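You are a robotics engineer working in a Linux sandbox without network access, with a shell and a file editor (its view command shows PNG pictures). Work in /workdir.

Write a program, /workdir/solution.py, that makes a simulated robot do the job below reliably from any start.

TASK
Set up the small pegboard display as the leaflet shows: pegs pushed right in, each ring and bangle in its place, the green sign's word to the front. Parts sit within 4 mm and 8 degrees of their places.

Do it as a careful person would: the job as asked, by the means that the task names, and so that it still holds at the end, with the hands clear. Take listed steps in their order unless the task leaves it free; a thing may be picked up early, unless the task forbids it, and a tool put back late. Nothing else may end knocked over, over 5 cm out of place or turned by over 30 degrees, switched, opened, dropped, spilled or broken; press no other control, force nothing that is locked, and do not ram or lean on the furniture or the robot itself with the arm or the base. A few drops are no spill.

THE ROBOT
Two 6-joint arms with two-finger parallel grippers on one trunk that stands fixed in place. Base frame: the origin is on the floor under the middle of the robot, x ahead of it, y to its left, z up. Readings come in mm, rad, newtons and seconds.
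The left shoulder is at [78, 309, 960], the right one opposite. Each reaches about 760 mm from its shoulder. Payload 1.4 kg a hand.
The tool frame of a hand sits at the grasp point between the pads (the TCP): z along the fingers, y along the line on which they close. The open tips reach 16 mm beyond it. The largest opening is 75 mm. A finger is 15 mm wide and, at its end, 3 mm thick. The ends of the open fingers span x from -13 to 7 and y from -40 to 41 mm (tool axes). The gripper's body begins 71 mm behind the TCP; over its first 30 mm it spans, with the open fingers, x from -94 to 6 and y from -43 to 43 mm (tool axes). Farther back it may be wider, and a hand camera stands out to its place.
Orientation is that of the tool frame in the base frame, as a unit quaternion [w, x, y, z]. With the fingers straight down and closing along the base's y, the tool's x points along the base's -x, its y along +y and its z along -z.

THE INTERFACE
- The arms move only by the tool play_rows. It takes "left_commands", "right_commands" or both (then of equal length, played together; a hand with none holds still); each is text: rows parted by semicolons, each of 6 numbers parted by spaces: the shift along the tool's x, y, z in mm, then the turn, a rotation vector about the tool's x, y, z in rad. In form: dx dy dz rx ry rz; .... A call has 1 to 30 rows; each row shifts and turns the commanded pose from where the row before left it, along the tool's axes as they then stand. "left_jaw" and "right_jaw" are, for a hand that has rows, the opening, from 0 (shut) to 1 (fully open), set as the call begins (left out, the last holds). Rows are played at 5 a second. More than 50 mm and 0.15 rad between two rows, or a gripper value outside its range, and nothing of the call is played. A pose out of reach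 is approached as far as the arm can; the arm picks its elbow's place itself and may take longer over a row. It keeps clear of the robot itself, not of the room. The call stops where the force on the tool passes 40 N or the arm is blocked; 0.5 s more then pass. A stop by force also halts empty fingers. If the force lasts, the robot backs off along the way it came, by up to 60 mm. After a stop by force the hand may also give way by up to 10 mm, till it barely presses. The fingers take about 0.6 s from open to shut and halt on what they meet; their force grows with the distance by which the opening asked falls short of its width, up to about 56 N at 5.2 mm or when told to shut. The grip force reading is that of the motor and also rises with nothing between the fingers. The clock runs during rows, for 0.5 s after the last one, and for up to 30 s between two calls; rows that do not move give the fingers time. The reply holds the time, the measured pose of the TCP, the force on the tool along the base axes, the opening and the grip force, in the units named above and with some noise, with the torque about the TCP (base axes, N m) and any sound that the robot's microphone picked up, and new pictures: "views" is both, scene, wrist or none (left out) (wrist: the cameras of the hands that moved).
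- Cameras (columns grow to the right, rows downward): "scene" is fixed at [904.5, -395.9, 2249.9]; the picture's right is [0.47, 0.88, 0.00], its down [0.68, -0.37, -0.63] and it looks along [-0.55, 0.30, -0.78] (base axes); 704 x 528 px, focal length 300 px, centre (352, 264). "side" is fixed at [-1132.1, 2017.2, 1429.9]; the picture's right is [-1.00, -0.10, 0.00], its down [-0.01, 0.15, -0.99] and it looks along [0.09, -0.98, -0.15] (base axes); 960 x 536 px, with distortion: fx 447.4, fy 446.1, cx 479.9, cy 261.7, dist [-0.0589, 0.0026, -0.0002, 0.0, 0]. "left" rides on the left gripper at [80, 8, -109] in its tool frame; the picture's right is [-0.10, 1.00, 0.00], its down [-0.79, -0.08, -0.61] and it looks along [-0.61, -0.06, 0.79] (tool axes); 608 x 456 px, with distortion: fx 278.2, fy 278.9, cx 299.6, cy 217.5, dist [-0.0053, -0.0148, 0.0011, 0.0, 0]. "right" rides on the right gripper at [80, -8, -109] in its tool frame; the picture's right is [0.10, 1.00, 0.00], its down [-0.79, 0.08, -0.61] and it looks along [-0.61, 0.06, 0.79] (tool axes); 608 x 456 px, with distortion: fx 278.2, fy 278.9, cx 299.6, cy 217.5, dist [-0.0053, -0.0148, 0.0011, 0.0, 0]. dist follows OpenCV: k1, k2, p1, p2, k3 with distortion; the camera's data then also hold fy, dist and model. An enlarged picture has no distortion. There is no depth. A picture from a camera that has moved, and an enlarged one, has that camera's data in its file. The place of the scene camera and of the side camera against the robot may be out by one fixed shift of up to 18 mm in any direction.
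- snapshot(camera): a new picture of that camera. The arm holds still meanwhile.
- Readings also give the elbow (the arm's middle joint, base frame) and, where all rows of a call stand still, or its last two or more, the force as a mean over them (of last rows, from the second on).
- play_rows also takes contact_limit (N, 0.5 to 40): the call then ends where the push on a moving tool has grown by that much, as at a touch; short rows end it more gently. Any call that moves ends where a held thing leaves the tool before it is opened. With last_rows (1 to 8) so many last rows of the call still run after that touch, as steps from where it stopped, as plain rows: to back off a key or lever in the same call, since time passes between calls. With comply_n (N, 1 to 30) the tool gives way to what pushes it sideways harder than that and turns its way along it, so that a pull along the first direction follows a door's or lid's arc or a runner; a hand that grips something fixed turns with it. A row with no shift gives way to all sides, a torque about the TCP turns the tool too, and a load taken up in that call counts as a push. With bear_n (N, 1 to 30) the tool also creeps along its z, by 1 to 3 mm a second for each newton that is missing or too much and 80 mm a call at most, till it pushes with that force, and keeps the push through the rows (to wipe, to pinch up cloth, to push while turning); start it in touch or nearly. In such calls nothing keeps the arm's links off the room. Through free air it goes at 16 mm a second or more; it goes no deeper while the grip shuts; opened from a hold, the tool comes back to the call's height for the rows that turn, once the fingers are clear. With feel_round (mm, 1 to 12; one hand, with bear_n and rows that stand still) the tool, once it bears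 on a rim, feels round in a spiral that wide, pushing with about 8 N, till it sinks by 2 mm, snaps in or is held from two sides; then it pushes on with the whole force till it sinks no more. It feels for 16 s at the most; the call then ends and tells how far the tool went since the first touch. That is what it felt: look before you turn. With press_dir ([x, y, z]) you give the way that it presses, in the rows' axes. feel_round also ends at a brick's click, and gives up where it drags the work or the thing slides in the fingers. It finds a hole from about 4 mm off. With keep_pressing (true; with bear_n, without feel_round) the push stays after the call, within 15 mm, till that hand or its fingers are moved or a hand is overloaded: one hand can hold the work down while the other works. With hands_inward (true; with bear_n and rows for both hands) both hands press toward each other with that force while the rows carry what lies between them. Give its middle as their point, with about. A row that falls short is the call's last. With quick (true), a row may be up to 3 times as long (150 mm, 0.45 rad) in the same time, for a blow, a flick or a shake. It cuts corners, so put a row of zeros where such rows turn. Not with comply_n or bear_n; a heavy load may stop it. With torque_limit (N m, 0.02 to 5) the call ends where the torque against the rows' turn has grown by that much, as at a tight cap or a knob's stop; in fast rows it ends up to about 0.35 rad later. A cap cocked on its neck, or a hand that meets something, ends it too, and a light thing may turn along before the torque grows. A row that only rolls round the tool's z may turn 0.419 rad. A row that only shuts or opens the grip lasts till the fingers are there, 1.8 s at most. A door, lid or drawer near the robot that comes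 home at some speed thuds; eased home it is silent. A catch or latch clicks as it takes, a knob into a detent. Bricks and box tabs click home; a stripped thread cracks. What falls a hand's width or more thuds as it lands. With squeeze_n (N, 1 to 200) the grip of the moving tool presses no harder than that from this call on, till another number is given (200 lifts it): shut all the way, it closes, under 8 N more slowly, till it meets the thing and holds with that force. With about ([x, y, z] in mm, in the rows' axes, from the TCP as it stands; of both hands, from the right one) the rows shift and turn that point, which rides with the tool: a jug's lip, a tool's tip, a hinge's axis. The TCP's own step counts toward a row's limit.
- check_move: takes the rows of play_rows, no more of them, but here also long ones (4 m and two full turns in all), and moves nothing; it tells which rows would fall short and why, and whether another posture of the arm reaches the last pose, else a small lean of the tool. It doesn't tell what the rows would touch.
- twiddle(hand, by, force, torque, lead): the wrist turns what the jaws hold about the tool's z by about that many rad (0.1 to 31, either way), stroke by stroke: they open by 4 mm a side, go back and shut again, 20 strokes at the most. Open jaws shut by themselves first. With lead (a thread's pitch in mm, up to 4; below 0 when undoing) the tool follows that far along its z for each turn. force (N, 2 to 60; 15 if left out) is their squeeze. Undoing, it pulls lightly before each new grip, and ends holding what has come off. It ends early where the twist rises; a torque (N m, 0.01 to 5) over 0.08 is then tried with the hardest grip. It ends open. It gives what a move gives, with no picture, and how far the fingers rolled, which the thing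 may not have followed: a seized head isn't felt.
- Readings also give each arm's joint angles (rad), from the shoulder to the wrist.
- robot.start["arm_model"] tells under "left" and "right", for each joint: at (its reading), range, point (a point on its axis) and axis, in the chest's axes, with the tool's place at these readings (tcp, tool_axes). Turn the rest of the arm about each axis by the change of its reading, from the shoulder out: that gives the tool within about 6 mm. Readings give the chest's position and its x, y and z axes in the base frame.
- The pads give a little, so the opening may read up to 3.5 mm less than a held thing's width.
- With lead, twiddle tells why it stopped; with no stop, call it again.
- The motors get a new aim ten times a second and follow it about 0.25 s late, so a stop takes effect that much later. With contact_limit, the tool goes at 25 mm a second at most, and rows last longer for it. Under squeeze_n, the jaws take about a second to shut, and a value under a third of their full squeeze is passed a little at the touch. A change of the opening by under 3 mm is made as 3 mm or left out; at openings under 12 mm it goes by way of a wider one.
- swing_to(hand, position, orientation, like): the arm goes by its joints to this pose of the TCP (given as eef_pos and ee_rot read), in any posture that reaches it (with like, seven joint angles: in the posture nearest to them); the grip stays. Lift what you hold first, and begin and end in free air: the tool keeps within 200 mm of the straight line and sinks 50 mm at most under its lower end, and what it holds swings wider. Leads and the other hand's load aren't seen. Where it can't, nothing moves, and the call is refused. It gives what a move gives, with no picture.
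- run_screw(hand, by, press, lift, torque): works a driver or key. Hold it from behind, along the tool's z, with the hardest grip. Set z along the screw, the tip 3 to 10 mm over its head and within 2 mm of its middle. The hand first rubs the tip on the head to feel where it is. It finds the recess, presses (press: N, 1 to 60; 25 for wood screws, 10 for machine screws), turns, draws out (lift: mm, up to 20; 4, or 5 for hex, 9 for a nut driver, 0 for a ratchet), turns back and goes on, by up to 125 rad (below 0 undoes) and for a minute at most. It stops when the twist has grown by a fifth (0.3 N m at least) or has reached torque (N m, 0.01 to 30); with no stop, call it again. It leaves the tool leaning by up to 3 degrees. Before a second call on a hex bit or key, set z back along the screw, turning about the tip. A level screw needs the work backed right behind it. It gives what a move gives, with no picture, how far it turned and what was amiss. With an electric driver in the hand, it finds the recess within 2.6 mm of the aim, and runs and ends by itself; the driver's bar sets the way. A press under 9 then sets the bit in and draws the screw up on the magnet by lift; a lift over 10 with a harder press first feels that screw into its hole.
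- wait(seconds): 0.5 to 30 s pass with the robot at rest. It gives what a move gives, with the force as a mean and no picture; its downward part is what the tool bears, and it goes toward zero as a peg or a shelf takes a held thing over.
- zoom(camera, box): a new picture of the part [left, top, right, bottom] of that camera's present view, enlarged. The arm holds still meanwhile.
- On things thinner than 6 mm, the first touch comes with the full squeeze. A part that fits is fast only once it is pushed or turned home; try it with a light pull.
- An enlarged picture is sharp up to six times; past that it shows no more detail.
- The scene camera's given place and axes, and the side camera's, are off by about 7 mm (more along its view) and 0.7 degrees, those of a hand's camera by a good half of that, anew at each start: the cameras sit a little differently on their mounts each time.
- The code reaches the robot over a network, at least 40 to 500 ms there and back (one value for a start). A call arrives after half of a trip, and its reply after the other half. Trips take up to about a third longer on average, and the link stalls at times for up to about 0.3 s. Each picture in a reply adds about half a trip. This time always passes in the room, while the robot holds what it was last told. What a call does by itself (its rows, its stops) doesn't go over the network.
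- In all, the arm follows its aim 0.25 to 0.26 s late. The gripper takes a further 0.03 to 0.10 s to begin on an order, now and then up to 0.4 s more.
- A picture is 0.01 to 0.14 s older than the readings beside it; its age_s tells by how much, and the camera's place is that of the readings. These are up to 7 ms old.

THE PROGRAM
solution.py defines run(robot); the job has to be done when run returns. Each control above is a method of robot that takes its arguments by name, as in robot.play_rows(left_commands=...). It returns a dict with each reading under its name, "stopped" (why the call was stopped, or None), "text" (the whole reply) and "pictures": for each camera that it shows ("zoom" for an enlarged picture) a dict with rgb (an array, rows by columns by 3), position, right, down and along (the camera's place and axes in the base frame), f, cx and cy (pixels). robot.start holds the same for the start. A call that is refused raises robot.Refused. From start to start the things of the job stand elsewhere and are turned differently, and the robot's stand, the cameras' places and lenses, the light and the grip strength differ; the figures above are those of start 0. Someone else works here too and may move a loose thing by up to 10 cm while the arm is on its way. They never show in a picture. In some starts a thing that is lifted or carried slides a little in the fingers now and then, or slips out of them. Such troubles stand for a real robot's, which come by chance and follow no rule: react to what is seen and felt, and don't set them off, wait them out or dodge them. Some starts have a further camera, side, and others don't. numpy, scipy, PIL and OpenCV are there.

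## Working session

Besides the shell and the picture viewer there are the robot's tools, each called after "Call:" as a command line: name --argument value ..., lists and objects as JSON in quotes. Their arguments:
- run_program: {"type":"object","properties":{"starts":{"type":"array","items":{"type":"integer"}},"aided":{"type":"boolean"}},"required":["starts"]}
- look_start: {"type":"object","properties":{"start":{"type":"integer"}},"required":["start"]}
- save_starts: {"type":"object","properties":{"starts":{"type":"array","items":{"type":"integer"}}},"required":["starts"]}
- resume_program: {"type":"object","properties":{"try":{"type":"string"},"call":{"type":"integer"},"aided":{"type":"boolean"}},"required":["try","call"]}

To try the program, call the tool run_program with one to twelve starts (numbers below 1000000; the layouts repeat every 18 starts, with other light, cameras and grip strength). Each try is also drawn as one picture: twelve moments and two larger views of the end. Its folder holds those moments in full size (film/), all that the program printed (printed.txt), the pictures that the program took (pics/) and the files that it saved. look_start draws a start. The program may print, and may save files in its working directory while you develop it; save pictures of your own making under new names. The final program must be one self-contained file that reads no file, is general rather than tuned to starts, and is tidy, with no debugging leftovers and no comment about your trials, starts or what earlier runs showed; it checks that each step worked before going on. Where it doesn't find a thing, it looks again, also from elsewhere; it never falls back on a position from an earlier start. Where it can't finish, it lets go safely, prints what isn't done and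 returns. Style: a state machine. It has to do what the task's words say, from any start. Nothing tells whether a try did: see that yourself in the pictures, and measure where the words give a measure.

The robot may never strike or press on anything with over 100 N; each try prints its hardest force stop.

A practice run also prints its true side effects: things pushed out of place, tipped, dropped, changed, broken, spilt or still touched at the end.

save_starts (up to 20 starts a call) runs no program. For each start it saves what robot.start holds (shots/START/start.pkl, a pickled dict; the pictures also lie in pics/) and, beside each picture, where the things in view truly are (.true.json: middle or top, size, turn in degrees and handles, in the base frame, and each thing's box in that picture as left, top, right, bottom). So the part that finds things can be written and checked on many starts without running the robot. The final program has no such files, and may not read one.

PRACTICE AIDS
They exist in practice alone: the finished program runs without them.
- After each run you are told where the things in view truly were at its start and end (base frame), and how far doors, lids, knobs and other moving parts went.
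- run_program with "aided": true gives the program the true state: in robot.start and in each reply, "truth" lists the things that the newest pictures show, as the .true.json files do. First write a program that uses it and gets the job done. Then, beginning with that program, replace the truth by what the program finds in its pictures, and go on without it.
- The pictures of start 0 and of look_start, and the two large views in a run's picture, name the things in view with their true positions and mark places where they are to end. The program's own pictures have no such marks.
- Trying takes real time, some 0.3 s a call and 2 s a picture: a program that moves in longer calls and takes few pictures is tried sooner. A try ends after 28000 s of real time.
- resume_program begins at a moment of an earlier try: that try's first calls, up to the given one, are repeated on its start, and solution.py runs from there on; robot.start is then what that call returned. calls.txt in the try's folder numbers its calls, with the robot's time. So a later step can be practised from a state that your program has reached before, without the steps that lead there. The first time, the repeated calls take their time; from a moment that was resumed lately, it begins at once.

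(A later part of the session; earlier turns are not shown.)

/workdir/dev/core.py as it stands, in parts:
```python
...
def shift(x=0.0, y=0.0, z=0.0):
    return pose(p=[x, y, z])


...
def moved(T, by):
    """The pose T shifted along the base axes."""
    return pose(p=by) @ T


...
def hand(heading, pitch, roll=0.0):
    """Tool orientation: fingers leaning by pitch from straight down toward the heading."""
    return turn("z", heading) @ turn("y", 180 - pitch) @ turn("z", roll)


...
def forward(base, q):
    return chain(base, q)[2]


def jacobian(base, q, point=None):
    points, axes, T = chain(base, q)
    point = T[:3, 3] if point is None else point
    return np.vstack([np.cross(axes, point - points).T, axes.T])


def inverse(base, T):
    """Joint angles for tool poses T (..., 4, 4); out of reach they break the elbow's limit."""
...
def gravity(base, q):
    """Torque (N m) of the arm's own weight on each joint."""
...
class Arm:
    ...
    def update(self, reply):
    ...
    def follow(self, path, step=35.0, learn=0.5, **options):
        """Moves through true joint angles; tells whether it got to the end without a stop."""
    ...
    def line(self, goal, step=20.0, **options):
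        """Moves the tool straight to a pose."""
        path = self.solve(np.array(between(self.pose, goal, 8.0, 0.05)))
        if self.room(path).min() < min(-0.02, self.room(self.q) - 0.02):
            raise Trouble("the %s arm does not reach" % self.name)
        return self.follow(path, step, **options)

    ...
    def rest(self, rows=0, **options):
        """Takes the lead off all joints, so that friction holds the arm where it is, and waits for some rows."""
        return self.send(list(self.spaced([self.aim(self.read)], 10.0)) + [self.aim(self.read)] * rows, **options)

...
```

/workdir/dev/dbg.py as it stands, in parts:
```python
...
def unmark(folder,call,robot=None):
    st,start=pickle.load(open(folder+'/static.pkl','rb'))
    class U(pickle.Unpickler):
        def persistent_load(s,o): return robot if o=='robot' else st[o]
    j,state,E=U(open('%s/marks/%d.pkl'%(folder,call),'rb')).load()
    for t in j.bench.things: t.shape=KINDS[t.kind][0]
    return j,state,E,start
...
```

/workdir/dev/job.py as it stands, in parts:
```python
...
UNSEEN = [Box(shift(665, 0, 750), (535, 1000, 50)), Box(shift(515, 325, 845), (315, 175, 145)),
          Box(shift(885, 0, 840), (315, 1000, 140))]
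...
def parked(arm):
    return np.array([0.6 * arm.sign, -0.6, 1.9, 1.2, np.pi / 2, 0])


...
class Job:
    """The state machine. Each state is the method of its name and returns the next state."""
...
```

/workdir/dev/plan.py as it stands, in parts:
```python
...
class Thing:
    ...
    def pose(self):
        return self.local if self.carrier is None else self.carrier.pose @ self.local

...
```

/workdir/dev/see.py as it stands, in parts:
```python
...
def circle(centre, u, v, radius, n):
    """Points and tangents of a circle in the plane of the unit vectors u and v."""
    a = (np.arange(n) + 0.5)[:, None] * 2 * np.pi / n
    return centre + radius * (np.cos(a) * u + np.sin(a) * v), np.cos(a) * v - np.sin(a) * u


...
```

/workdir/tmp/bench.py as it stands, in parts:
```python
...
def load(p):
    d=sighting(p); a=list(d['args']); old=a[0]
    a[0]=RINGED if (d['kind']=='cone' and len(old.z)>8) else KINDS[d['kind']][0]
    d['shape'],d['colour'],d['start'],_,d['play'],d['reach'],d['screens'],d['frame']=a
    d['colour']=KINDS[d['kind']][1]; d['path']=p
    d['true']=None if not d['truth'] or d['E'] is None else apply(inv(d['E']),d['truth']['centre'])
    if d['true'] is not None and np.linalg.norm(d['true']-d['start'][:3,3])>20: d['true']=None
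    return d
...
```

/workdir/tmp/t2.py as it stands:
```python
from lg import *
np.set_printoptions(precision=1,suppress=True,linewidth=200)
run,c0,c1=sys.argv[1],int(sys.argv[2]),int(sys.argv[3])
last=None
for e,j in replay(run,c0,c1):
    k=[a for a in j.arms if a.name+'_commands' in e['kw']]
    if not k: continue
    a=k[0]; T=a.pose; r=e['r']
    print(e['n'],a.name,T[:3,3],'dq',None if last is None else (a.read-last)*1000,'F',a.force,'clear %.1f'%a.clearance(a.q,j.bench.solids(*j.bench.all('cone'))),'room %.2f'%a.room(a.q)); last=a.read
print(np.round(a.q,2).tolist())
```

```bash
cd /workdir; ctx(){ grep -n -B$3 -A$4 "$2" runs/061_start$1/log.txt | cut -d' ' -f1- | sed 's/^[0-9]*[-:]//; s/  */ /g' | cut -c1-130; }; ctx 57 TROUBLE 12 0;  ctx 58 "TROUBLE the sign" 12 0; ctx 63 TROUBLE 7 0 | head -40; for s in 56 57 58 63; do grep "inspect " runs/061_start$s/log.txt | tail -1; cd tmp; python tru.py 061_start$s '' 0 9999 | tail -1; cd ..; done
```

```text
[1201] sight sign held sup 0.74/0.91 n 277 d [ 1.4 -0.2 -0.5] [-0.7 0.9 0.6] 
[1204] sight board sup 0.90/0.98 n 263 d [-0. -0.4 -0.1] [ 0. 0.1 -0.1] err [-0.5 0.1 0.7]
[1204] sight sign held sup 0.59/0.87 n 249 d [-0.6 -0.1 1.1] [-0.2 -0. -0.1] 
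[1218] settle 4.22 in 14
[1220] sight board sup 0.93/0.99 n 263 d [ 0.3 -0.3 0. ] [ 0. -0. -0.1] err [-0.2 -0.2 0.7]
[1220] sight sign held sup 0.78/0.88 n 305 d [0.7 0.6 0.1] [ 0.8 -0.1 -1.1] 
[1221] settle 1.26 in 1
[1223] sight board sup 0.91/0.98 n 263 d [ 0.1 -0.2 -0. ] [-0. -0.1 -0. ] err [-0.1 -0.4 0.7]
[1223] sight sign held sup 0.54/0.89 n 303 d [0.3 0.6 0. ] [-0.4 -0.1 0.1] 
[1238] settle 0.76 in 14
[1248] sight board sup 0.90/0.97 n 186 d [ 0.5 -0.1 -0.1] [ 0.1 -0. -0. ] err [ 0.4 -0.4 0.6]
[1248] sight sign held sup 0.68/0.82 n 167 d [-0.6 0.3 -0.3] [-0.1 0. 0. ] 
[1248] TROUBLE the sign does not straddle the board ['place', 'centre_sign']
[1338] sight sign held sup 0.70/0.70 n 82 d [-0.6 1.4 -2. ] [-1.1 -1.4 -0.4] 
[1338] PLACE sign 2199s
[1342] sight board sup 0.94/0.98 n 277 d [ 1.5 2.3 -1. ] [-0.2 0.7 0.3] err [ 0.6 1.1 -0.9]
[1342] sight sign held sup 0.66/0.88 n 285 d [ 2. -0. -0.5] [0.1 1.7 1.4] 
[1345] sight board sup 0.94/0.97 n 287 d [-0.4 0.2 0.4] [ 0.1 -0.1 -0.2] err [ 0.1 1.3 -0.5]
[1345] sight sign held sup 0.77/0.85 n 312 d [-0.6 -0.8 0.1] [-0.1 0. -0.4] 
[1350] settle 3.01 in 5
[1352] sight board sup 0.94/0.97 n 284 d [ 0. -0.1 -0.1] [-0. -0.1 0. ] err [ 0.2 1.2 -0.6]
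[1352] sight sign held sup 0.76/0.85 n 309 d [0.7 0.4 0.1] [ 0.2 -0. -0. ] 
[1363] settle 2.15 in 10
[1373] sight board sup 0.92/0.96 n 206 d [ 0.7 -0.1 -0. ] [ 0.1 -0. 0. ] err [ 0.9 1.1 -0.6]
[1373] sight sign held sup 0.64/0.69 n 222 d [-0.9 0.8 -0.5] [ 0.5 -0.2 -1.1] 
[1373] TROUBLE the sign does not straddle the board ['place', 'centre_sign']
[855] sight ring held sup 0.81/0.84 n 70 d [-0. -0.4 -0.1] [ 0.9 -0.5 -0.6] err [1. 1.5 0.5]
[863] settle 5.04 in 8
[865] sight cone sup 0.97/0.93 n 68 d [ 0.4 2.9 -0.4] [0. 0.1 0. ] err [0.5 2.5 1.5]
[865] sight ring held sup 0.89/0.89 n 71 d [ 0.1 -0.1 -0.3] [ 0.2 -0.1 -0.1] err [-0.1 1.5 1. ]
[874] settle 2.43 in 9
[887] settle 2.21 in 12
[895] settle 3.21 in 8
[895] TROUBLE the ring does not come down to its place ['place', 'lower']
-
[903] sight ring held sup 0.81/0.81 n 70 d [ 0.1 -0. -0.1] [-0.1 -0.2 0.1] err [1.4 1.4 1.3]
[906] sight cone sup 0.93/0.89 n 91 d [-0.5 -0.2 -0.1] [0. 0.1 0.1] err [0.4 0.7 1.5]
[906] sight ring held sup 0.82/0.83 n 71 d [-0.1 -0.1 0.6] [ 0.5 1.2 -0.3] err [0.7 2. 0.9]
[908] settle 1.20 in 2
[910] sight cone sup 0.97/0.92 n 87 d [-1.1 0.7 0.1] [ 0.2 -0.1 -0.1] err [-0.7 1.3 1.6]
[910] sight ring held sup 0.81/0.83 n 70 d [-0.2 -0. 0.2] [ 0.2 -0.2 -0.2] err [0.1 2.6 0.7]
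[918] settle 4.21 in 7
[918] TROUBLE the ring does not come down to its place ['place', 'lower']
-
[936] sight ring held sup 0.83/0.83 n 71 d [-0. 0. -0.1] [-0. -0.4 0. ] err [-0.3 2.7 1.2]
[939] settle 1.03 in 3
[941] sight cone sup 0.98/0.94 n 86 d [-0.1 0.1 0.1] [ 0.1 -0.1 -0. ] err [-0.8 3.3 1.6]
[941] sight ring held sup 0.83/0.84 n 70 d [-0.2 0.2 0.6] [-0.5 0.9 0.4] err [-0.7 3.5 0.8]
[949] settle 0.59 in 7
[961] settle 1.44 in 12
[973] settle 4.09 in 12
[973] TROUBLE the ring does not come down to its place ['place', 'lower']
-
[984] sight cone sup 0.95/0.91 n 91 d [-0.5 0.9 0.2] [-0. 0.1 0.2] err [-0.6 2.5 1.8]
[984] sight ring held sup 0.85/0.85 n 71 d [-0. -0.2 0.2] [ 0.6 1.1 -0.4] err [0.8 1.9 0.9]
[990] settle 1.02 in 6
[992] sight cone sup 0.97/0.93 n 86 d [ 1.2 -1.3 -0.4] [ 0.1 -0.2 -0.1] err [0.6 1.2 1.4]
[992] sight ring held sup 0.81/0.82 n 68 d [-0.1 0. 0.2] [-0. 0.2 0. ] err [1.9 0.9 0.6]
[1005] settle 1.34 in 12
[1012] settle 3.86 in 7
[1012] TROUBLE the ring does not come down to its place ['place', 'lower']
[1354]   inspect board 1.2/1 peg 1.9/4 peg 1.7/3 peg 1.3/3 peg 1.6/3 peg 1.5/2 peg 1.2/3 shelf 2.2/3 ring 0.1/3 cone 1.6/3 ring 0.1/2 cone 0.9/2 orange 2.8/1 teal 2.8/2 pink 1.8/2 purple 2.7/2 sign 2.2/1
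1356 0[-0.6 -0.6 -2.5] 1[-0.3 -0.6 -2.5] 3[-2.5 -0.2 -1.5] 2[ 0.2  0.3 -1.5] 4[-1.3 -0.4 -1.5] 5[-0.8  0.5 -1.5] 0[-1.2 -1.4 -3. ] 0[-4.  -2.1 -2.5] 0[-4.9 -1.9 -2.5] 1[-3.8 -1.7 -2.5] 1[-4.8 -1.5 -3.5] 3[ 0.5  2.4 -1.5] 0[-2.2  1.9 -1.5] 1[ 0.   1.4 -1.5]
[1359]   inspect board 2.4/1 peg 1.8/4 peg 2.4/3 peg 1.5/2 peg 1.1/3 peg 1.6/3 peg 1.7/4 shelf 2.7/3 ring 0.8/3 cone 1.1/1 ring 0.9/3 cone 1.1/0 orange 1.0/2 teal 2.6/2 pink 2.3/2 purple 0.8/2 sign 1.0/1
1361 4[-1.1 -0.9 -1.5] 2[-0.9 -0.5 -1.5] 3[-0.8 -0.5 -1.5] 1[-0.6 -0.1 -2.5] 0[-0.3  0.3 -2.5] 5[-2.2 -0.8 -1.5] 0[-0.8  0.1 -3. ] 1[-2.6  0.2 -2.5] 0[-3.5  0.4 -2.5] 0[-3.5  0.4 -2.5] 3[ 0.5 -0.6 -1.5] 0[-0.5  1.4 -1.5] 1[-0.8 -2.7 -1.5] 2[-1.4 -1.7 -1.5]
[1501]   inspect board 1.1/1 peg 1.8/3 peg 1.8/3 peg 1.4/3 peg 1.2/3 peg 0.7/3 peg 1.3/2 shelf 2.1/3 ring 0.5/4 cone 1.8/1 ring 0.6/1 cone 1.3/0 orange 2.8/2 teal 2.3/2 pink 1.4/2 purple 2.9/2 sign 1.3/0
1503 3[-1.3  0.8 -1.5] 2[-1.3  1.3 -1.5] 4[-2.2  0.3 -1.5] 1[-1.3 -0.1 -2.5] 0[-0.4  0.4 -2.5] 5[-2.7  0.8 -1.5] 0[-1.4 -0.1 -3. ] 0[-2.5 -1.7 -2.5] 1[-3.   0.5 -2.5] 1[-2.1  0.1 -2.5] 0[-2.5 -1.7 -2.5] 3[-0.9  3.3 -1.5] 0[-0.9  2.8 -1.5] 1[-0.8  2.  -1.5]
[1639]   inspect board 1.1/1 peg 1.4/3 peg 1.5/3 peg 2.1/3 peg 0.9/3 peg 1.6/3 peg 1.9/3 shelf 2.3/4 ring 0.1/1 cone 1.5/3 ring 0.3/2 cone 0.8/1 orange 1.0/2 teal 2.0/2 pink 2.7/2 purple 2.4/2 sign 2.7/1
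1641 2[-1.   1.3 -1.5] 1[-0.9 -0.3 -2.5] 3[-0.9  0.4 -1.5] 4[-1.8  0.1 -1.5] 0[-0.  -0.  -2.5] 5[-2.3  0.8 -1.5] 0[-1.3  0.1 -3. ] 0[-1.  -0.5 -2.5] 1[-3.3 -0.9 -2.5] 1[-3.3 -0.9 -2.5] 0[-1.9 -0.1 -2.5] 3[-1.4  1.4 -1.5] 0[-0.8 -0.9 -1.5] 1[-1.3 -0.2 -1.5]
```

```bash
cd /workdir/tmp
export OMP_NUM_THREADS=1 OPENBLAS_NUM_THREADS=1; python t2.py 061_start63 874 895; cat ../runs/061_start*/log.txt | awk '/settle/{m=$3; n=$5; c++; if(m>1.5)b++; if(m>2.5)bb++; t+=n} END{print c,b,bb,t/c}'
```

```text
874 right [409.9 190.7 815.1] dq None F [1.3 2.  0.7] clear 30.0 room 0.47
875 right [408.8 192.8 809. ] dq [ -6.7   2.9  24.  -36.5 -38.1   0.1] F [2.3 3.8 0.7] clear 30.0 room 0.49
876 right [410.1 193.7 811.1] dq [-0.5 -0.1 -6.   0.8  1.7  0.1] F [-4.6 -5.2  0.2] clear 30.0 room 0.49
877 right [409.8 193.6 811. ] dq [ 2.4  0.3 -1.3  2.6 10.  -0. ] F [-4.9 -5.8  0.6] clear 30.0 room 0.49
878 right [411.4 193.5 811.4] dq [-2.7  2.1 -4.7  0.4 -2.8  0.1] F [-1.3 -2.1  1.5] clear 30.0 room 0.48
879 right [410.  191.1 808.2] dq [-0.1  6.9 -7.1 16.8  0.9 -1.5] F [0.5 0.8 1.7] clear 30.0 room 0.47
880 right [412.  194.3 811.8] dq [  0.4   1.6 -11.9  -3.2   0.7   1.2] F [-3.9 -4.9 -0.9] clear 30.0 room 0.46
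881 right [410.9 193.9 812.2] dq [ 2.3  0.3 -4.8  9.9  5.3 -1.5] F [-6.7 -9.4 -1.2] clear 30.0 room 0.46
882 right [410.3 192.1 810.5] dq [-1.1  5.  -7.6 14.  -1.9  0.3] F [-1.5 -1.4 -0.3] clear 30.0 room 0.45
883 right [410.3 192.5 809.1] dq [ 0.5  3.  -0.1 -3.3  1.7  0. ] F [-6.7 -9.7  0.9] clear 30.0 room 0.45
884 right [412.7 194.7 812.1] dq [-1.1 -0.  -6.6 -6.6  0.2  1.2] F [5.4 7.8 0.7] clear 30.0 room 0.44
885 right [410.3 191.5 806.9] dq [-0.2 -0.1 15.4 -0.4 -4.   0.2] F [ 0.2  1.5 -0.2] clear 30.0 room 0.46
886 right [412.  194.6 812.5] dq [  0.6  -1.1 -15.2   3.3   0.4   0.1] F [-3.  -4.8 -0.3] clear 30.0 room 0.44
887 right [411.7 194.  810.5] dq [ 0.3  2.6  1.3 -0.1  3.5 -1.9] F [-2.9 -4.8 -0.1] clear 30.0 room 0.44
888 right [410.8 195.1 805.8] dq [ 2.4  9.2  0.5 -8.5 -1.8 -2. ] F [-3.2 -3.8  0.9] clear 30.0 room 0.44
889 right [410.  192.1 801. ] dq [-1.8  7.  -0.4  8.5  0.4  2. ] F [-4.3 -6.9 -0.7] clear 30.0 room 0.44
890 right [410.9 193.1 802.8] dq [-0.2 -1.5 -2.  -2.5 -0.2 -0.2] F [1.9 2.2 0.4] clear 30.0 room 0.44
891 right [410.2 192.7 801.8] dq [ 0.8  0.4  2.3  0.3  1.3 -1.7] F [1.6 0.  0.9] clear 30.0 room 0.44
892 right [410.6 193.7 804.3] dq [  0.7   0.8 -10.9   7.8   1.8   1.8] F [-1.3 -2.3  0.8] clear 30.0 room 0.43
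893 right [412.9 192.1 803.3] dq [-2.7  1.9 -0.3 -0.9  6.6 -0.5] F [0.1 1.3 2.4] clear 30.0 room 0.43
894 right [410.  194.5 804.2] dq [  2.9  -1.3   0.2  -0.6 -13.8   2.7] F [ 4.2  4.6 -0.7] clear 30.0 room 0.43
895 right [409.5 190.3 800.2] dq [-2.8  5.3 -1.7 15.1  1.5 -2.1] F [-5.8 -8.9 -0.1] clear 30.0 room 0.43
[0.93, 1.12, 0.89, 0.55, 1.49, -0.07]
729 45 22 3.58848
```

```bash
cd /workdir/tmp; export OMP_NUM_THREADS=1 OPENBLAS_NUM_THREADS=1; cat > t11.py <<'EOF'
"collect (move, lag) per joint from logs by integrating the commanded pose"
from lg import *
np.set_printoptions(precision=1,suppress=True,linewidth=200)
def commands(run):
    f='/workdir/runs/'+run; log=pickle.load(open(f+'/log.pkl','rb')); marks=sorted(int(x[:-4]) for x in os.listdir(f+'/marks'))
    out=[]; j=None
    for e in log:
        if e['n']-1 in marks: j=unmark(f,e['n']-1)[0]
        if j is None or 'left_eef_pos' not in e['r']: continue
        for a in j.arms:
            before=a.read.copy(); a.update(e['r'])
            t=e['kw'].get(a.name+'_commands')
            if t:
                C=[]
                for row in t.split(';'):
                    v=np.array(row.split(),float); a.command=a.command@pose(rot(v[3:]),v[:3]); C.append(a.command)
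                if e['r']['stopped']: a.command=forward(a.stand,a.read); continue
                out.append(dict(n=e['n'],arm=a.name,before=before,read=a.read.copy(),cmd=inverse(a.stand,np.array(C)),g=gravity(a.stand,a.read),bias=a.bias.copy(),loaded=any(t.holder is a for t in j.bench.things)))
    return out
if __name__=='__main__':
    D={}
    for s in (55,56,57,58,59,60,61,63): D[s]=commands('061_start%d'%s)
    pickle.dump(D,open('cmds.pkl','wb'))
    for d in D[63]:
        if 874<=d['n']<=895: print(d['n'],len(d['cmd']),'move',(d['read']-d['before'])*1000,'lag',(d['cmd'][-1]-d['read'])*1000)
    print(d['bias']*1000)
EOF
python t11.py
```

```text
874 2 move [-1.5  1.8  3.8 14.7 -2.1 -5.4] lag [ -0.9  21.6 -22.6  18.4   1.3  -6.1]
875 3 move [ -6.7   2.9  24.  -36.5 -38.1   0.1] lag [-10.2  19.  -24.7  10.1 -12.1  -3.6]
876 2 move [-0.5 -0.1 -6.   0.8  1.7  0.1] lag [ -6.5  15.7 -18.8   1.9  -4.4  -0.8]
877 2 move [ 2.4  0.3 -1.3  2.6 10.  -0. ] lag [ -4.8  19.7 -23.4  14.    3.4  -0.7]
878 2 move [-2.7  2.1 -4.7  0.4 -2.8  0.1] lag [ -5.5  20.2 -20.    3.9  -0.3  -0.8]
879 2 move [-0.1  6.9 -7.1 16.8  0.9 -1.5] lag [ -2.3  17.8 -17.6  15.5   4.7   0.7]
880 2 move [  0.4   1.6 -11.9  -3.2   0.7   1.2] lag [ -2.9   2.9 -12.8  -0.9  -3.8  -1.9]
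881 2 move [ 2.3  0.3 -4.8  9.9  5.3 -1.5] lag [-4.8  4.1 -7.5  2.8  0.6  0.7]
882 2 move [-1.1  5.  -7.6 14.  -1.9  0.3] lag [ -1.4  20.2 -17.2  12.6   7.4  -1. ]
883 2 move [ 0.5  3.  -0.1 -3.3  1.7  0. ] lag [ -2.9  21.9 -24.6  -3.6   4.2  -0.8]
884 2 move [-1.1 -0.  -6.6 -6.6  0.2  1.2] lag [-1.3  6.3 -8.6 -2.3  6.4 -1.9]
885 2 move [-0.2 -0.1 15.4 -0.4 -4.   0.2] lag [ -2.2   6.5 -21.6   9.5   0.1   7. ]
886 2 move [  0.6  -1.1 -15.2   3.3   0.4   0.1] lag [ -3.    7.4 -20.7   5.9  -4.3  -0.9]
887 2 move [ 0.3  2.6  1.3 -0.1  3.5 -1.9] lag [ -2.7  21.8 -12.5   9.2   6.3   1.1]
888 2 move [ 2.4  9.2  0.5 -8.5 -1.8 -2. ] lag [ -4.8  24.3 -22.2   5.   -1.4  -3.4]
889 2 move [-1.8  7.  -0.4  8.5  0.4  2. ] lag [ -4.4  19.1 -12.5   2.3  -3.6  -2. ]
890 2 move [-0.2 -1.5 -2.  -2.5 -0.2 -0.2] lag [ -1.9   9.3 -19.7   2.    6.2   0.2]
891 2 move [ 0.8  0.4  2.3  0.3  1.3 -1.7] lag [ -3.   21.9 -24.   11.1   6.2   1.7]
892 2 move [  0.7   0.8 -10.9   7.8   1.8   1.8] lag [ -2.8   7.1 -10.8  -5.7   8.3  -1.8]
893 2 move [-2.7  1.9 -0.3 -0.9  6.6 -0.5] lag [  0.5  24.7 -21.4  12.3   6.3   0.5]
894 2 move [  2.9  -1.3   0.2  -0.6 -13.8   2.7] lag [-5.1 10.2 -8.7 -3.7 -9.2  5.1]
895 2 move [-2.8  5.3 -1.7 15.1  1.5 -2.1] lag [ -4.1  23.3 -20.   10.   -3.2   2. ]
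[  3.6   0.8 -19.   10.6   4.3   7.3]
```

```bash
cd /workdir/tmp; export OMP_NUM_THREADS=1 OPENBLAS_NUM_THREADS=1; cat > t12.py <<'EOF'
import pickle,numpy as np,cv2
np.set_printoptions(precision=1,suppress=True,linewidth=200)
D=pickle.load(open('cmds.pkl','rb'))
rows=[]
for s,L in D.items():
    for arm in('left','right'):
        seq=[]
        for d in [x for x in L if x['arm']==arm]+[None]:
            small=d is not None and np.abs(d['read']-d['before']).max()<0.04 and len(d['cmd'])<=3
            if small: seq.append(d); continue
            if len(seq)>=6:
                lag=np.array([x['cmd'][-1]-x['read'] for x in seq]); b=(lag.max(0)+lag.min(0))/2; b=lag.mean(0)
                for x in seq: rows.append(np.r_[s,x['read'],(x['cmd'][-1]-x['before']-b)*1000,(x['read']-x['before'])*1000,b*1000,x['n']])
            seq=[]
R=np.array(rows); print(R.shape)
ims=[]
for sel in (R[:,3]<1.15,(R[:,3]>=1.15)&(R[:,3]<1.8),R[:,3]>=1.8):
    row=[]
    for j in range(6):
        im=np.full((260,260,3),255,np.uint8); cv2.line(im,(0,130),(260,130),(200,200,200)); cv2.line(im,(130,0),(130,260),(200,200,200)); cv2.line(im,(0,260),(260,0),(200,200,200))
        for t in(-20,-10,10,20): cv2.line(im,(130+4*t,126),(130+4*t,134),(0,0,0))
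        for r in R[sel]: cv2.circle(im,(int(130+4*r[7+j]),int(130-4*r[13+j])),1,(255,0,0),-1)
        im[-1]=0; im[:,-1]=0; row.append(im)
    ims.append(np.hstack(row)); print(sel.sum())
cv2.imwrite('m.png',np.vstack(ims))
EOF
python t12.py
```

```text
(2527, 26)
563
773
1191
```

View /workdir/tmp/m.png

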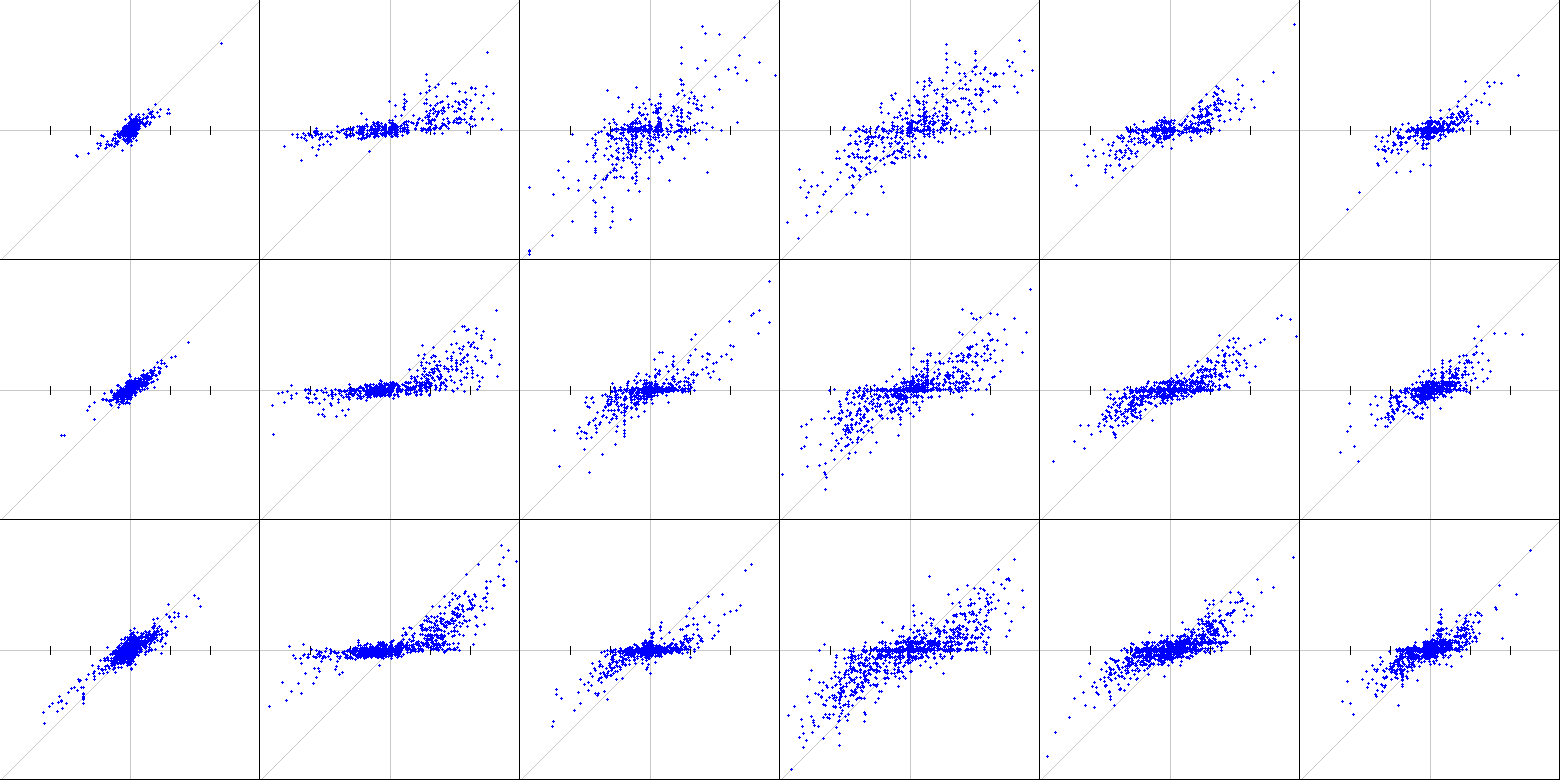

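```bash
cd /workdir/tmp; export OMP_NUM_THREADS=1 OPENBLAS_NUM_THREADS=1; cat > t13.py <<'EOF'
from lg import *
np.set_printoptions(precision=1,suppress=True,linewidth=200)
D=pickle.load(open('cmds.pkl','rb'))
for s in D:
    log={e['n']:e for e in pickle.load(open('/workdir/runs/061_start%d/log.pkl'%s,'rb'))}
    for d in D[s]:
        r=log[d['n']]['r']; a=d['arm']; stand=shift(60,300*(1 if a=='left' else -1),960)
        J=jacobian(stand,d['read']); J[:3]/=1000
        d['J']=J; d['w']=np.r_[r[a+'_force'],r[a+'_wrist_torque']]
        d['real']=-(J.T@d['w'])/STIFFNESS
pickle.dump(D,open('cmds.pkl','wb'))
for d in D[63]:
    if 868<=d['n']<=897: print(d['n'],len(d['cmd']),'move',((d['read']-d['before'])*1000)[1:4],'lag',((d['cmd'][-1]-d['read'])*1000)[1:4],'real',(d['real']*1000)[1:4],'diff',((d['cmd'][-1]-d['read']-d['real'])*1000)[1:4])
EOF
python t13.py
```

```text
868 2 move [-0.4  6.6  1.7] lag [-10.5 -26.4  11.1] real [ -15.8  -23.8 -139.6] diff [  5.3  -2.5 150.7]
869 2 move [-1.1  0.6 -3.7] lag [-14.6 -20.4   0.3] real [ -9.4  -6.  -18. ] diff [ -5.2 -14.4  18.3]
870 2 move [ -4.   -0.4 -10.3] lag [-14.9 -19.4   8.2] real [  7.2  32.4 242.5] diff [ -22.1  -51.8 -234.3]
871 2 move [0.3 2.6 9.4] lag [  0.7 -32.1  24.2] real [ 1.6  8.2 66.2] diff [ -0.9 -40.3 -42. ]
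872 2 move [-0.1 -3.6  4.6] lag [  1.1 -30.2   9.3] real [ -22.9  -26.6 -138.8] diff [ 24.   -3.6 148.1]
873 2 move [ -1.4 -14.4  -0.5] lag [  2.3 -18.5   1.3] real [  6.5  16.1 110.2] diff [  -4.2  -34.7 -108.9]
874 2 move [ 1.8  3.8 14.7] lag [ 21.6 -22.6  18.4] real [ 9.4 11.2 61.9] diff [ 12.2 -33.8 -43.6]
875 3 move [  2.9  24.  -36.5] lag [ 19.  -24.7  10.1] real [12.2 17.2 97.9] diff [  6.8 -41.9 -87.9]
876 2 move [-0.1 -6.   0.8] lag [ 15.7 -18.8   1.9] real [ -11.   -22.5 -151. ] diff [ 26.6   3.7 152.9]
877 2 move [ 0.3 -1.3  2.6] lag [ 19.7 -23.4  14. ] real [  -7.8  -21.5 -150. ] diff [ 27.4  -1.9 164. ]
878 2 move [ 2.1 -4.7  0.4] lag [ 20.2 -20.    3.9] real [  6.8  -1.4 -36.8] diff [ 13.4 -18.6  40.7]
879 2 move [ 6.9 -7.1 16.8] lag [ 17.8 -17.6  15.5] real [14.2 10.8 39.5] diff [  3.5 -28.4 -24. ]
880 2 move [  1.6 -11.9  -3.2] lag [  2.9 -12.8  -0.9] real [ -17.2  -24.3 -143.4] diff [ 20.1  11.5 142.5]
881 2 move [ 0.3 -4.8  9.9] lag [ 4.1 -7.5  2.8] real [ -27.2  -41.7 -252.7] diff [ 31.4  34.2 255.5]
882 2 move [ 5.  -7.6 14. ] lag [ 20.2 -17.2  12.6] real [ -5.5  -7.7 -45.5] diff [25.7 -9.5 58.1]
883 2 move [ 3.  -0.1 -3.3] lag [ 21.9 -24.6  -3.6] real [ -13.9  -34.6 -246.9] diff [ 35.9  10.  243.3]
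884 2 move [-0.  -6.6 -6.6] lag [ 6.3 -8.6 -2.3] real [ 19.8  32.3 200.5] diff [ -13.5  -40.9 -202.8]
885 2 move [-0.1 15.4 -0.4] lag [  6.5 -21.6   9.5] real [ 0.7  3.3 25.5] diff [  5.7 -25.  -16. ]
886 2 move [ -1.1 -15.2   3.3] lag [  7.4 -20.7   5.9] real [ -11.5  -19.3 -122.6] diff [ 18.9  -1.4 128.5]
887 2 move [ 2.6  1.3 -0.1] lag [ 21.8 -12.5   9.2] real [  -9.6  -17.8 -115.9] diff [ 31.4   5.4 125.1]
888 2 move [ 9.2  0.5 -8.5] lag [ 24.3 -22.2   5. ] real [  -3.4  -13.5 -107.5] diff [ 27.7  -8.8 112.5]
889 2 move [ 7.  -0.4  8.5] lag [ 19.1 -12.5   2.3] real [ -19.3  -29.2 -177.9] diff [ 38.4  16.7 180.2]
890 2 move [-1.5 -2.  -2.5] lag [  9.3 -19.7   2. ] real [ 7.6 10.7 62.3] diff [  1.7 -30.4 -60.3]
891 2 move [0.4 2.3 0.3] lag [ 21.9 -24.   11.1] real [ 7.9  6.6 25.8] diff [ 14.  -30.5 -14.8]
892 2 move [  0.8 -10.9   7.8] lag [  7.1 -10.8  -5.7] real [  1.2  -5.  -48.5] diff [ 5.8 -5.8 42.7]
893 2 move [ 1.9 -0.3 -0.9] lag [ 24.7 -21.4  12.3] real [18.8 13.4 42.4] diff [  5.9 -34.8 -30.1]
894 2 move [-1.3  0.2 -0.6] lag [10.2 -8.7 -3.7] real [  5.9  17.  126.1] diff [   4.4  -25.8 -129.8]
895 2 move [ 5.3 -1.7 15.1] lag [ 23.3 -20.   10. ] real [ -19.3  -34.5 -225.3] diff [ 42.6  14.6 235.3]
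896 3 move [-0.2 -6.7  7.4] lag [  9.6 -14.9   0.9] real [ -6.2 -10.3 -66.8] diff [15.8 -4.6 67.8]
897 2 move [-18.6  36.6 -42.6] lag [-27.7  -3.5  -0.6] real [ 10.4  18.3 110.8] diff [ -38.1  -21.7 -111.5]
```

```bash
cd /workdir; cat > solution.py <<'EOF'
import sys; sys.path.insert(0,'/workdir/dev')
from job import *
np.set_printoptions(precision=1,suppress=True,linewidth=200)
def run(robot):
    j=Job(robot); l,a=j.arms
    l.follow([l.q-[0,.3,0,0,0,0]]); l.go(parked(l),UNSEEN)
    a.go(np.array([0.5,0.9,0.89,0.55,1.49,-0.07]),UNSEEN[:1]); a.rest(3)
    out=np.array([np.cos(.5),np.sin(.5),0]); r0=a.read.copy()
    def play(d,still=2,tag=''):
        v=a.command[:3,:3].T@np.array(d,float); a.command=a.command@pose(p=v)
        r=robot.play_rows(right_commands='; '.join(['%.5f %.5f %.5f 0 0 0'%tuple(v)]+['0 0 0 0 0 0']*still)); a.update(r)
        print(tag,'F %.1f %.1f'%(a.force@out,a.force[2]),'read',((a.read-r0)*1000)[1:4],'cmd',((inverse(a.stand,a.command)-r0)*1000)[1:4])
    play([0,0,0],3,'0')
    for k in range(8): play(-0.15*out,3,'A')
    for k in range(12): play(0.15*out,3,'B')
    for k in range(3): play(0*out,8,'C')
    play(-1.0*out,0,'D')
    for k in range(3): play(0*out,3,'E')
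    for k in range(6): play(-0.2*UP,3,'Z')
EOF
```

```text
(no output)
```

Call:
run_program --starts '[0]' --aided true

```text
start 0: the program ran to its end; ended at 68 s after 38 calls; force stops 0; side effects: none; picture: runs/062_start0/film.png
truly, at the start (base frame, mm): display foot middle [670.0, -21.0, 757.0], turned -86.0 degrees; small pegboard middle [653.0, 291.0, 865.0], turned -4.0 degrees; display peg middle [397.0, 30.0, 759.0], turned -82.0 degrees; display peg middle [403.0, -7.0, 759.0], turned -82.0 degrees; display peg middle [408.0, -43.0, 759.0], turned -82.0 degrees; display peg middle [413.0, -79.0, 759.0], turned -82.0 degrees; display peg middle [418.0, -114.0, 759.0], turned -82.0 degrees; display peg middle [423.0, -150.0, 759.0], turned -82.0 degrees; ring shelf middle [494.0, 96.0, 748.0], turned -1.0 degrees; ring cone middle [677.0, -271.0, 764.0], turned 8.0 degrees; wide band ring middle [546.0, -162.0, 744.0], turned -110.0 degrees; ring cone middle [530.0, -71.0, 764.0], turned 106.0 degrees; wide band ring middle [608.0, -239.0, 744.0], turned -110.0 degrees; resin bangle middle [495.0, -332.0, 748.0], turned -93.0 degrees; resin bangle middle [410.0, -230.0, 748.0], turned -90.0 degrees; resin bangle middle [391.0, -342.0, 748.0], turned -113.0 degrees
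truly, at the end (base frame, mm): display foot middle [670.0, -21.0, 757.0], turned -86.0 degrees; small pegboard middle [653.0, 291.0, 865.0], turned -4.0 degrees; display peg middle [397.0, 30.0, 759.0], turned -82.0 degrees; display peg middle [403.0, -7.0, 759.0], turned -82.0 degrees; display peg middle [408.0, -43.0, 759.0], turned -82.0 degrees; display peg middle [413.0, -79.0, 759.0], turned -82.0 degrees; display peg middle [418.0, -114.0, 759.0], turned -82.0 degrees; display peg middle [423.0, -150.0, 759.0], turned -82.0 degrees; ring shelf middle [494.0, 96.0, 748.0], turned -1.0 degrees; ring cone middle [677.0, -271.0, 764.0], turned 8.0 degrees; wide band ring middle [546.0, -162.0, 744.0], turned -110.0 degrees; ring cone middle [530.0, -71.0, 764.0], turned 106.0 degrees; wide band ring middle [608.0, -239.0, 744.0], turned -110.0 degrees; resin bangle middle [495.0, -332.0, 748.0], turned -93.0 degrees; resin bangle middle [410.0, -230.0, 748.0], turned -90.0 degrees; resin bangle middle [391.0, -342.0, 748.0], turned -113.0 degrees
0 F -3.9 -0.8 read [-0.1 -0.1 -0. ] cmd [-1.7  7.5 -1.2]
A F 6.7 1.7 read [2.  0.5 1.7] cmd [-2.6  9.2 -1.9]
A F 4.4 1.2 read [1.5 1.8 1.1] cmd [-3.6 10.9 -2.7]
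A F 4.5 1.4 read [1.5 1.9 1.2] cmd [-4.5 12.7 -3.5]
A F 4.3 1.2 read [1.6 2.  1.3] cmd [-5.5 14.4 -4.3]
A F 6.5 1.4 read [1.7 6.1 1.3] cmd [-6.4 16.1 -5. ]
A F 5.3 1.1 read [1.9 6.1 1.3] cmd [-7.3 17.8 -5.8]
A F 5.2 1.1 read [1.5 6.8 1.1] cmd [-8.3 19.5 -6.6]
A F 4.9 1.0 read [1.6 6.9 1.1] cmd [-9.2 21.2 -7.3]
B F 5.0 1.2 read [1.6 7.  1.2] cmd [-8.3 19.5 -6.6]
B F 4.6 1.1 read [1.  7.6 1.2] cmd [-7.3 17.8 -5.8]
B F 4.6 1.2 read [1.  7.7 1.3] cmd [-6.4 16.1 -5. ]
B F 4.4 1.2 read [1.  7.7 1.3] cmd [-5.5 14.4 -4.3]
B F 4.3 0.6 read [0.5 9.2 1.1] cmd [-4.5 12.7 -3.5]
B F 4.2 1.0 read [0.5 9.2 1.1] cmd [-3.6 10.9 -2.7]
B F -2.4 -0.8 read [-0.1 10.9  0.9] cmd [-2.6  9.2 -1.9]
B F -0.5 -0.2 read [-0.2 10.8  0.9] cmd [-1.7  7.5 -1.2]
B F -0.9 -0.2 read [-0.1 10.8  0.8] cmd [-0.7  5.8 -0.4]
B F -1.0 -0.3 read [-0.3 10.7  0.6] cmd [0.2 4.  0.4]
B F -0.7 -0.2 read [0.4 9.4 1.1] cmd [1.2 2.3 1.2]
B F -5.7 -1.9 read [-0.2 11.  -0.1] cmd [2.1 0.5 2. ]
C F -4.2 -1.4 read [-0.4 10.8 -0.1] cmd [2.1 0.5 2. ]
C F -4.2 -1.3 read [0.2 9.1 0.1] cmd [2.1 0.5 2. ]
C F -3.7 -1.1 read [-0.   8.8 -0.4] cmd [2.1 0.5 2. ]
D F -2.5 -1.1 read [-0.3  8.5  0.3] cmd [-4.2 12.1 -3.2]
E F -3.4 -1.1 read [-0.2  8.4  0.2] cmd [-4.2 12.1 -3.2]
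E F -3.0 -1.1 read [0.3 7.1 0.7] cmd [-4.2 12.1 -3.2]
E F -3.2 -0.9 read [0.1 7.2 1.1] cmd [-4.2 12.1 -3.2]
Z F -2.7 -1.2 read [-0.   7.1  1.1] cmd [-4.2 12.9 -4. ]
Z F 6.5 1.3 read [0.5 6.4 1.1] cmd [-4.3 13.8 -4.9]
Z F 4.9 1.2 read [0.4 6.6 1.3] cmd [-4.3 14.6 -5.7]
Z F 4.7 1.1 read [0.2 7.2 1. ] cmd [-4.3 15.5 -6.5]
Z F 4.8 1.0 read [0.2 7.4 1.1] cmd [-4.3 16.3 -7.3]
Z F 3.8 1.0 read [0.5 7.5 1.4] cmd [-4.4 17.2 -8.1]
```

```bash
cd /workdir; cat > solution.py <<'EOF'
import sys; sys.path.insert(0,'/workdir/dev')
from job import *
np.set_printoptions(precision=1,suppress=True,linewidth=200)
def run(robot):
    j=Job(robot); l,a=j.arms
    l.follow([l.q-[0,.3,0,0,0,0]]); l.go(parked(l),UNSEEN)
    a.go(np.array([0.5,0.9,0.89,0.55,1.49,-0.07]),UNSEEN[:1]); a.rest(3)
    out=np.array([np.cos(.5),np.sin(.5),0]); r0=a.read.copy(); print(a.reply['right_joint angles'],r0.round(4).tolist())
    def swing(d,tag=''):
        a.command=moved(a.command,d); q=inverse(a.stand,a.command)
        x,y,z,w=Rotation.from_matrix(a.command[:3,:3]).as_quat()
        try: r=robot.swing_to(hand='right',position=a.command[:3,3].tolist(),orientation=[w,x,y,z],like=np.insert(q,2,0).tolist())
        except robot.Refused as e: print(tag,'refused',e); return
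        a.update(r)
        print(tag,'t %.1f F %.1f %.1f'%(r['clock'],a.force@out,a.force[2]),'read',((a.read-r0)*1000)[1:4],'cmd',((q-r0)*1000)[1:4])
    swing(0*out,'0')
    for k in range(6): swing(-0.15*out,'A')
    for k in range(10): swing(0.15*out,'B')
    r=robot.play_rows(right_commands='0 0 0 0 0 0; 0 0 0 0 0 0;0 0 0 0 0 0'); a.update(r); print('rows F %.1f'%(a.force@out))
    T=moved(hand(20,30),[300,-430,TABLE+60]); a.go(T,[]); 
    for k in range(8): swing(-5*UP,'down z %.0f'%a.pose[2,3])
    for k in range(3): swing(15*UP,'up')
EOF
```

```text
(no output)
```

Call:
run_program --starts '[0]'

```text
start 0: the program ran to its end; ended at 45 s after 34 calls; force stops 0; side effects: none; picture: runs/063_start0/film.png
truly, at the start (base frame, mm): display foot middle [670.0, -21.0, 757.0], turned -86.0 degrees; small pegboard middle [653.0, 291.0, 865.0], turned -4.0 degrees; display peg middle [397.0, 30.0, 759.0], turned -82.0 degrees; display peg middle [403.0, -7.0, 759.0], turned -82.0 degrees; display peg middle [408.0, -43.0, 759.0], turned -82.0 degrees; display peg middle [413.0, -79.0, 759.0], turned -82.0 degrees; display peg middle [418.0, -114.0, 759.0], turned -82.0 degrees; display peg middle [423.0, -150.0, 759.0], turned -82.0 degrees; ring shelf middle [494.0, 96.0, 748.0], turned -1.0 degrees; ring cone middle [677.0, -271.0, 764.0], turned 8.0 degrees; wide band ring middle [546.0, -162.0, 744.0], turned -110.0 degrees; ring cone middle [530.0, -71.0, 764.0], turned 106.0 degrees; wide band ring middle [608.0, -239.0, 744.0], turned -110.0 degrees; resin bangle middle [495.0, -332.0, 748.0], turned -93.0 degrees; resin bangle middle [410.0, -230.0, 748.0], turned -90.0 degrees; resin bangle middle [391.0, -342.0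, 748.0], turned -113.0 degrees
truly, at the end (base frame, mm): display foot middle [670.0, -21.0, 757.0], turned -86.0 degrees; small pegboard middle [653.0, 291.0, 865.0], turned -4.0 degrees; display peg middle [397.0, 30.0, 759.0], turned -82.0 degrees; display peg middle [403.0, -7.0, 759.0], turned -82.0 degrees; display peg middle [408.0, -43.0, 759.0], turned -82.0 degrees; display peg middle [413.0, -79.0, 759.0], turned -82.0 degrees; display peg middle [418.0, -114.0, 759.0], turned -82.0 degrees; display peg middle [423.0, -150.0, 759.0], turned -82.0 degrees; ring shelf middle [494.0, 96.0, 748.0], turned -1.0 degrees; ring cone middle [677.0, -271.0, 764.0], turned 8.0 degrees; wide band ring middle [546.0, -162.0, 744.0], turned -110.0 degrees; ring cone middle [530.0, -71.0, 764.0], turned 106.0 degrees; wide band ring middle [608.0, -239.0, 744.0], turned -110.0 degrees; resin bangle middle [495.0, -332.0, 748.0], turned -93.0 degrees; resin bangle middle [410.0, -230.0, 748.0], turned -90.0 degrees; resin bangle middle [391.0, -342.0, 748.0], turned -113.0 degrees
[0.496, 0.904, 0.0, 0.874, 0.552, 1.489, -0.068] [0.4966, 0.9038, 0.874, 0.5522, 1.4886, -0.0683]
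0 t 12.6 F -0.6 0.2 read [ 0.3 -1.2  0.5] cmd [-1.7  7.5 -1.2]
A t 13.6 F 0.2 0.4 read [ 0.3 -1.1  0.6] cmd [-2.6  9.2 -1.9]
A t 14.6 F -1.0 -0.7 read [ 0.3 -1.1  0.5] cmd [-3.6 10.9 -2.7]
A t 15.6 F 4.3 1.5 read [ 1.6 -3.1  1. ] cmd [-4.5 12.7 -3.5]
A t 16.5 F 3.8 -0.4 read [ 1.6 -2.9  1.1] cmd [-5.5 14.4 -4.3]
A t 17.5 F 5.0 1.7 read [ 1.8 -2.9  1. ] cmd [-6.4 16.1 -5. ]
A t 18.5 F 3.9 1.0 read [ 1.7 -2.8  1.5] cmd [-7.3 17.8 -5.8]
B t 19.5 F 3.4 1.7 read [ 1.8 -2.7  1.4] cmd [-6.4 16.1 -5. ]
B t 20.4 F 2.9 1.7 read [ 1.2 -1.5  0.9] cmd [-5.5 14.4 -4.3]
B t 21.4 F 3.6 0.5 read [ 1.2 -1.3  1. ] cmd [-4.5 12.7 -3.5]
B t 22.4 F 2.9 1.4 read [ 1.3 -1.3  0.9] cmd [-3.6 10.9 -2.7]
B t 23.3 F 3.7 1.1 read [ 0.6 -0.6  1.1] cmd [-2.6  9.2 -1.9]
B t 24.3 F 3.3 0.9 read [ 0.6 -0.6  1.1] cmd [-1.7  7.5 -1.2]
B t 25.3 F 3.2 0.9 read [ 0.6 -0.6  1.1] cmd [-0.7  5.8 -0.4]
B t 26.2 F -3.0 -0.9 read [0.4 0.5 1.4] cmd [0.2 4.  0.4]
B t 27.2 F -4.1 -1.0 read [0.4 0.5 1.4] cmd [1.2 2.3 1.2]
B t 28.2 F -3.4 -1.6 read [0.3 0.4 1.1] cmd [2.1 0.5 2. ]
rows F -3.6
down z 800 t 35.3 F -0.3 3.5 read [-786.8 1656.2 -386.7] cmd [-778.5 1664.  -395.8]
down z 799 t 36.3 F 0.6 1.9 read [-768.4 1664.5 -411. ] cmd [-759.1 1671.  -422.2]
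down z 794 t 37.3 F 0.4 2.5 read [-747.4 1670.5 -439.1] cmd [-739.2 1677.6 -448.7]
down z 789 t 38.3 F 1.1 1.8 read [-727.9 1674.2 -461.1] cmd [-718.7 1683.7 -475.2]
down z 785 t 39.2 F 1.1 1.9 read [-706.3 1678.8 -486.4] cmd [-697.8 1689.2 -501.8]
down z 780 t 40.2 F 0.9 1.8 read [-687.3 1688.6 -516.8] cmd [-676.3 1694.4 -528.4]
down z 774 t 41.2 F -0.6 3.5 read [-664.4 1692.2 -545.3] cmd [-654.3 1699.  -554.9]
down z 769 t 42.2 F -0.2 3.9 read [-639.5 1693.6 -570.9] cmd [-631.9 1703.1 -581.5]
up t 43.2 F 1.0 -4.7 read [-683.4 1692.8 -508.4] cmd [-697.8 1689.2 -501.8]
up t 44.2 F 1.2 -2.8 read [-747.2 1682.5 -432.5] cmd [-759.1 1671.  -422.2]
up t 45.2 F 1.0 -3.4 read [-802.7 1657.3 -352.8] cmd [-815.5 1648.6 -343.4]
```

```bash
cd /workdir/tmp; export OMP_NUM_THREADS=1 OPENBLAS_NUM_THREADS=1; cat > t14.py <<'EOF'
from lg import *
np.set_printoptions(precision=1,suppress=True,linewidth=200)
D=pickle.load(open('cmds.pkl','rb')); S=np.eye(4)
seqs=[]
for s,L in D.items():
    for arm in('left','right'):
        seq=[]; prev=None
        for d in [x for x in L if x['arm']==arm]+[None]:
            small=d is not None and np.abs(d['read']-d['before']).max()<0.04 and len(d['cmd'])<=3
            if small: seq.append(d); continue
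            if len(seq)>=6 and seq[0]['read'][2]<1.3: seqs.append([prev]+seq)
            seq=[]; prev=d
print(len(seqs),sum(map(len,seqs)))
def sim(seq,tp,lam,tr=0.01,wr=1.0,sub=2,least=0):
    q=seq[0]['cmd'][-1].copy(); last=q.copy(); J=jacobian(S,q); J[:3]/=1000; J[3:]*=wr
    K=J.T@np.linalg.inv(J@J.T+lam**2*np.eye(6)); out=[]
    for d in seq[1:]:
        tr_=[]
        for c in d['cmd']:
            for k in range(1,sub+1):
                aim=last+(c-last)*k/sub
                for it in range(30):
                    e=J@(aim-q)
                    if it>=least and np.linalg.norm(e[:3])<tp/1000 and np.linalg.norm(e[3:])<tr*wr: break
                    q=q+K@e
                tr_.append(q)
            last=c
        out.append(np.array(tr_))
    return out
def score(j=2,**k):
    res=[]
    for seq in seqs:
        C=sim(seq,**k); best=1e9
        mv=np.array([d['read'][j]-d['before'][j] for d in seq[1:]])
        bs=np.mean([c[-1,j]-d['read'][j] for c,d in zip(C,seq[1:])])+np.linspace(-.008,.008,17)
        pred=[]
        for c,d in zip(C,seq[1:]):
            r=np.full(len(bs),d['before'][j])
            for v in c[:,j]: r=np.clip(r,v-bs-BAND[j],v-bs+BAND[j])
            pred.append(r-d['before'][j])
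        e=((np.array(pred)-mv[:,None])**2).sum(0).min(); res.append((e,len(mv)))
    res=np.sum(res,0); return 1000*np.sqrt(res[0]/res[1])
print('exact',score(tp=1e-3,lam=1e-4,tr=1e-6))
for lam in (0.002,0.02,0.04,0.07,0.1):
    print(lam,np.array([score(tp=tp,lam=lam) for tp in (0.3,0.5,0.7,1,1.5,2)]))
EOF
time python t14.py
```

```text
57 791
exact 4.591535651186988
0.002 [4.6 4.6 4.6 4.6 4.6 4.8]
0.02 [4.6 4.6 4.6 4.6 4.6 4.8]
0.04 [4.6 4.6 4.6 4.6 4.7 4.9]
0.07 [4.6 4.7 4.8 4.9 5.  5.2]
0.1 [4.6 4.8 4.9 5.1 5.3 5.5]
real	0m2.345s
user	0m2.267s
sys	0m0.048s
```

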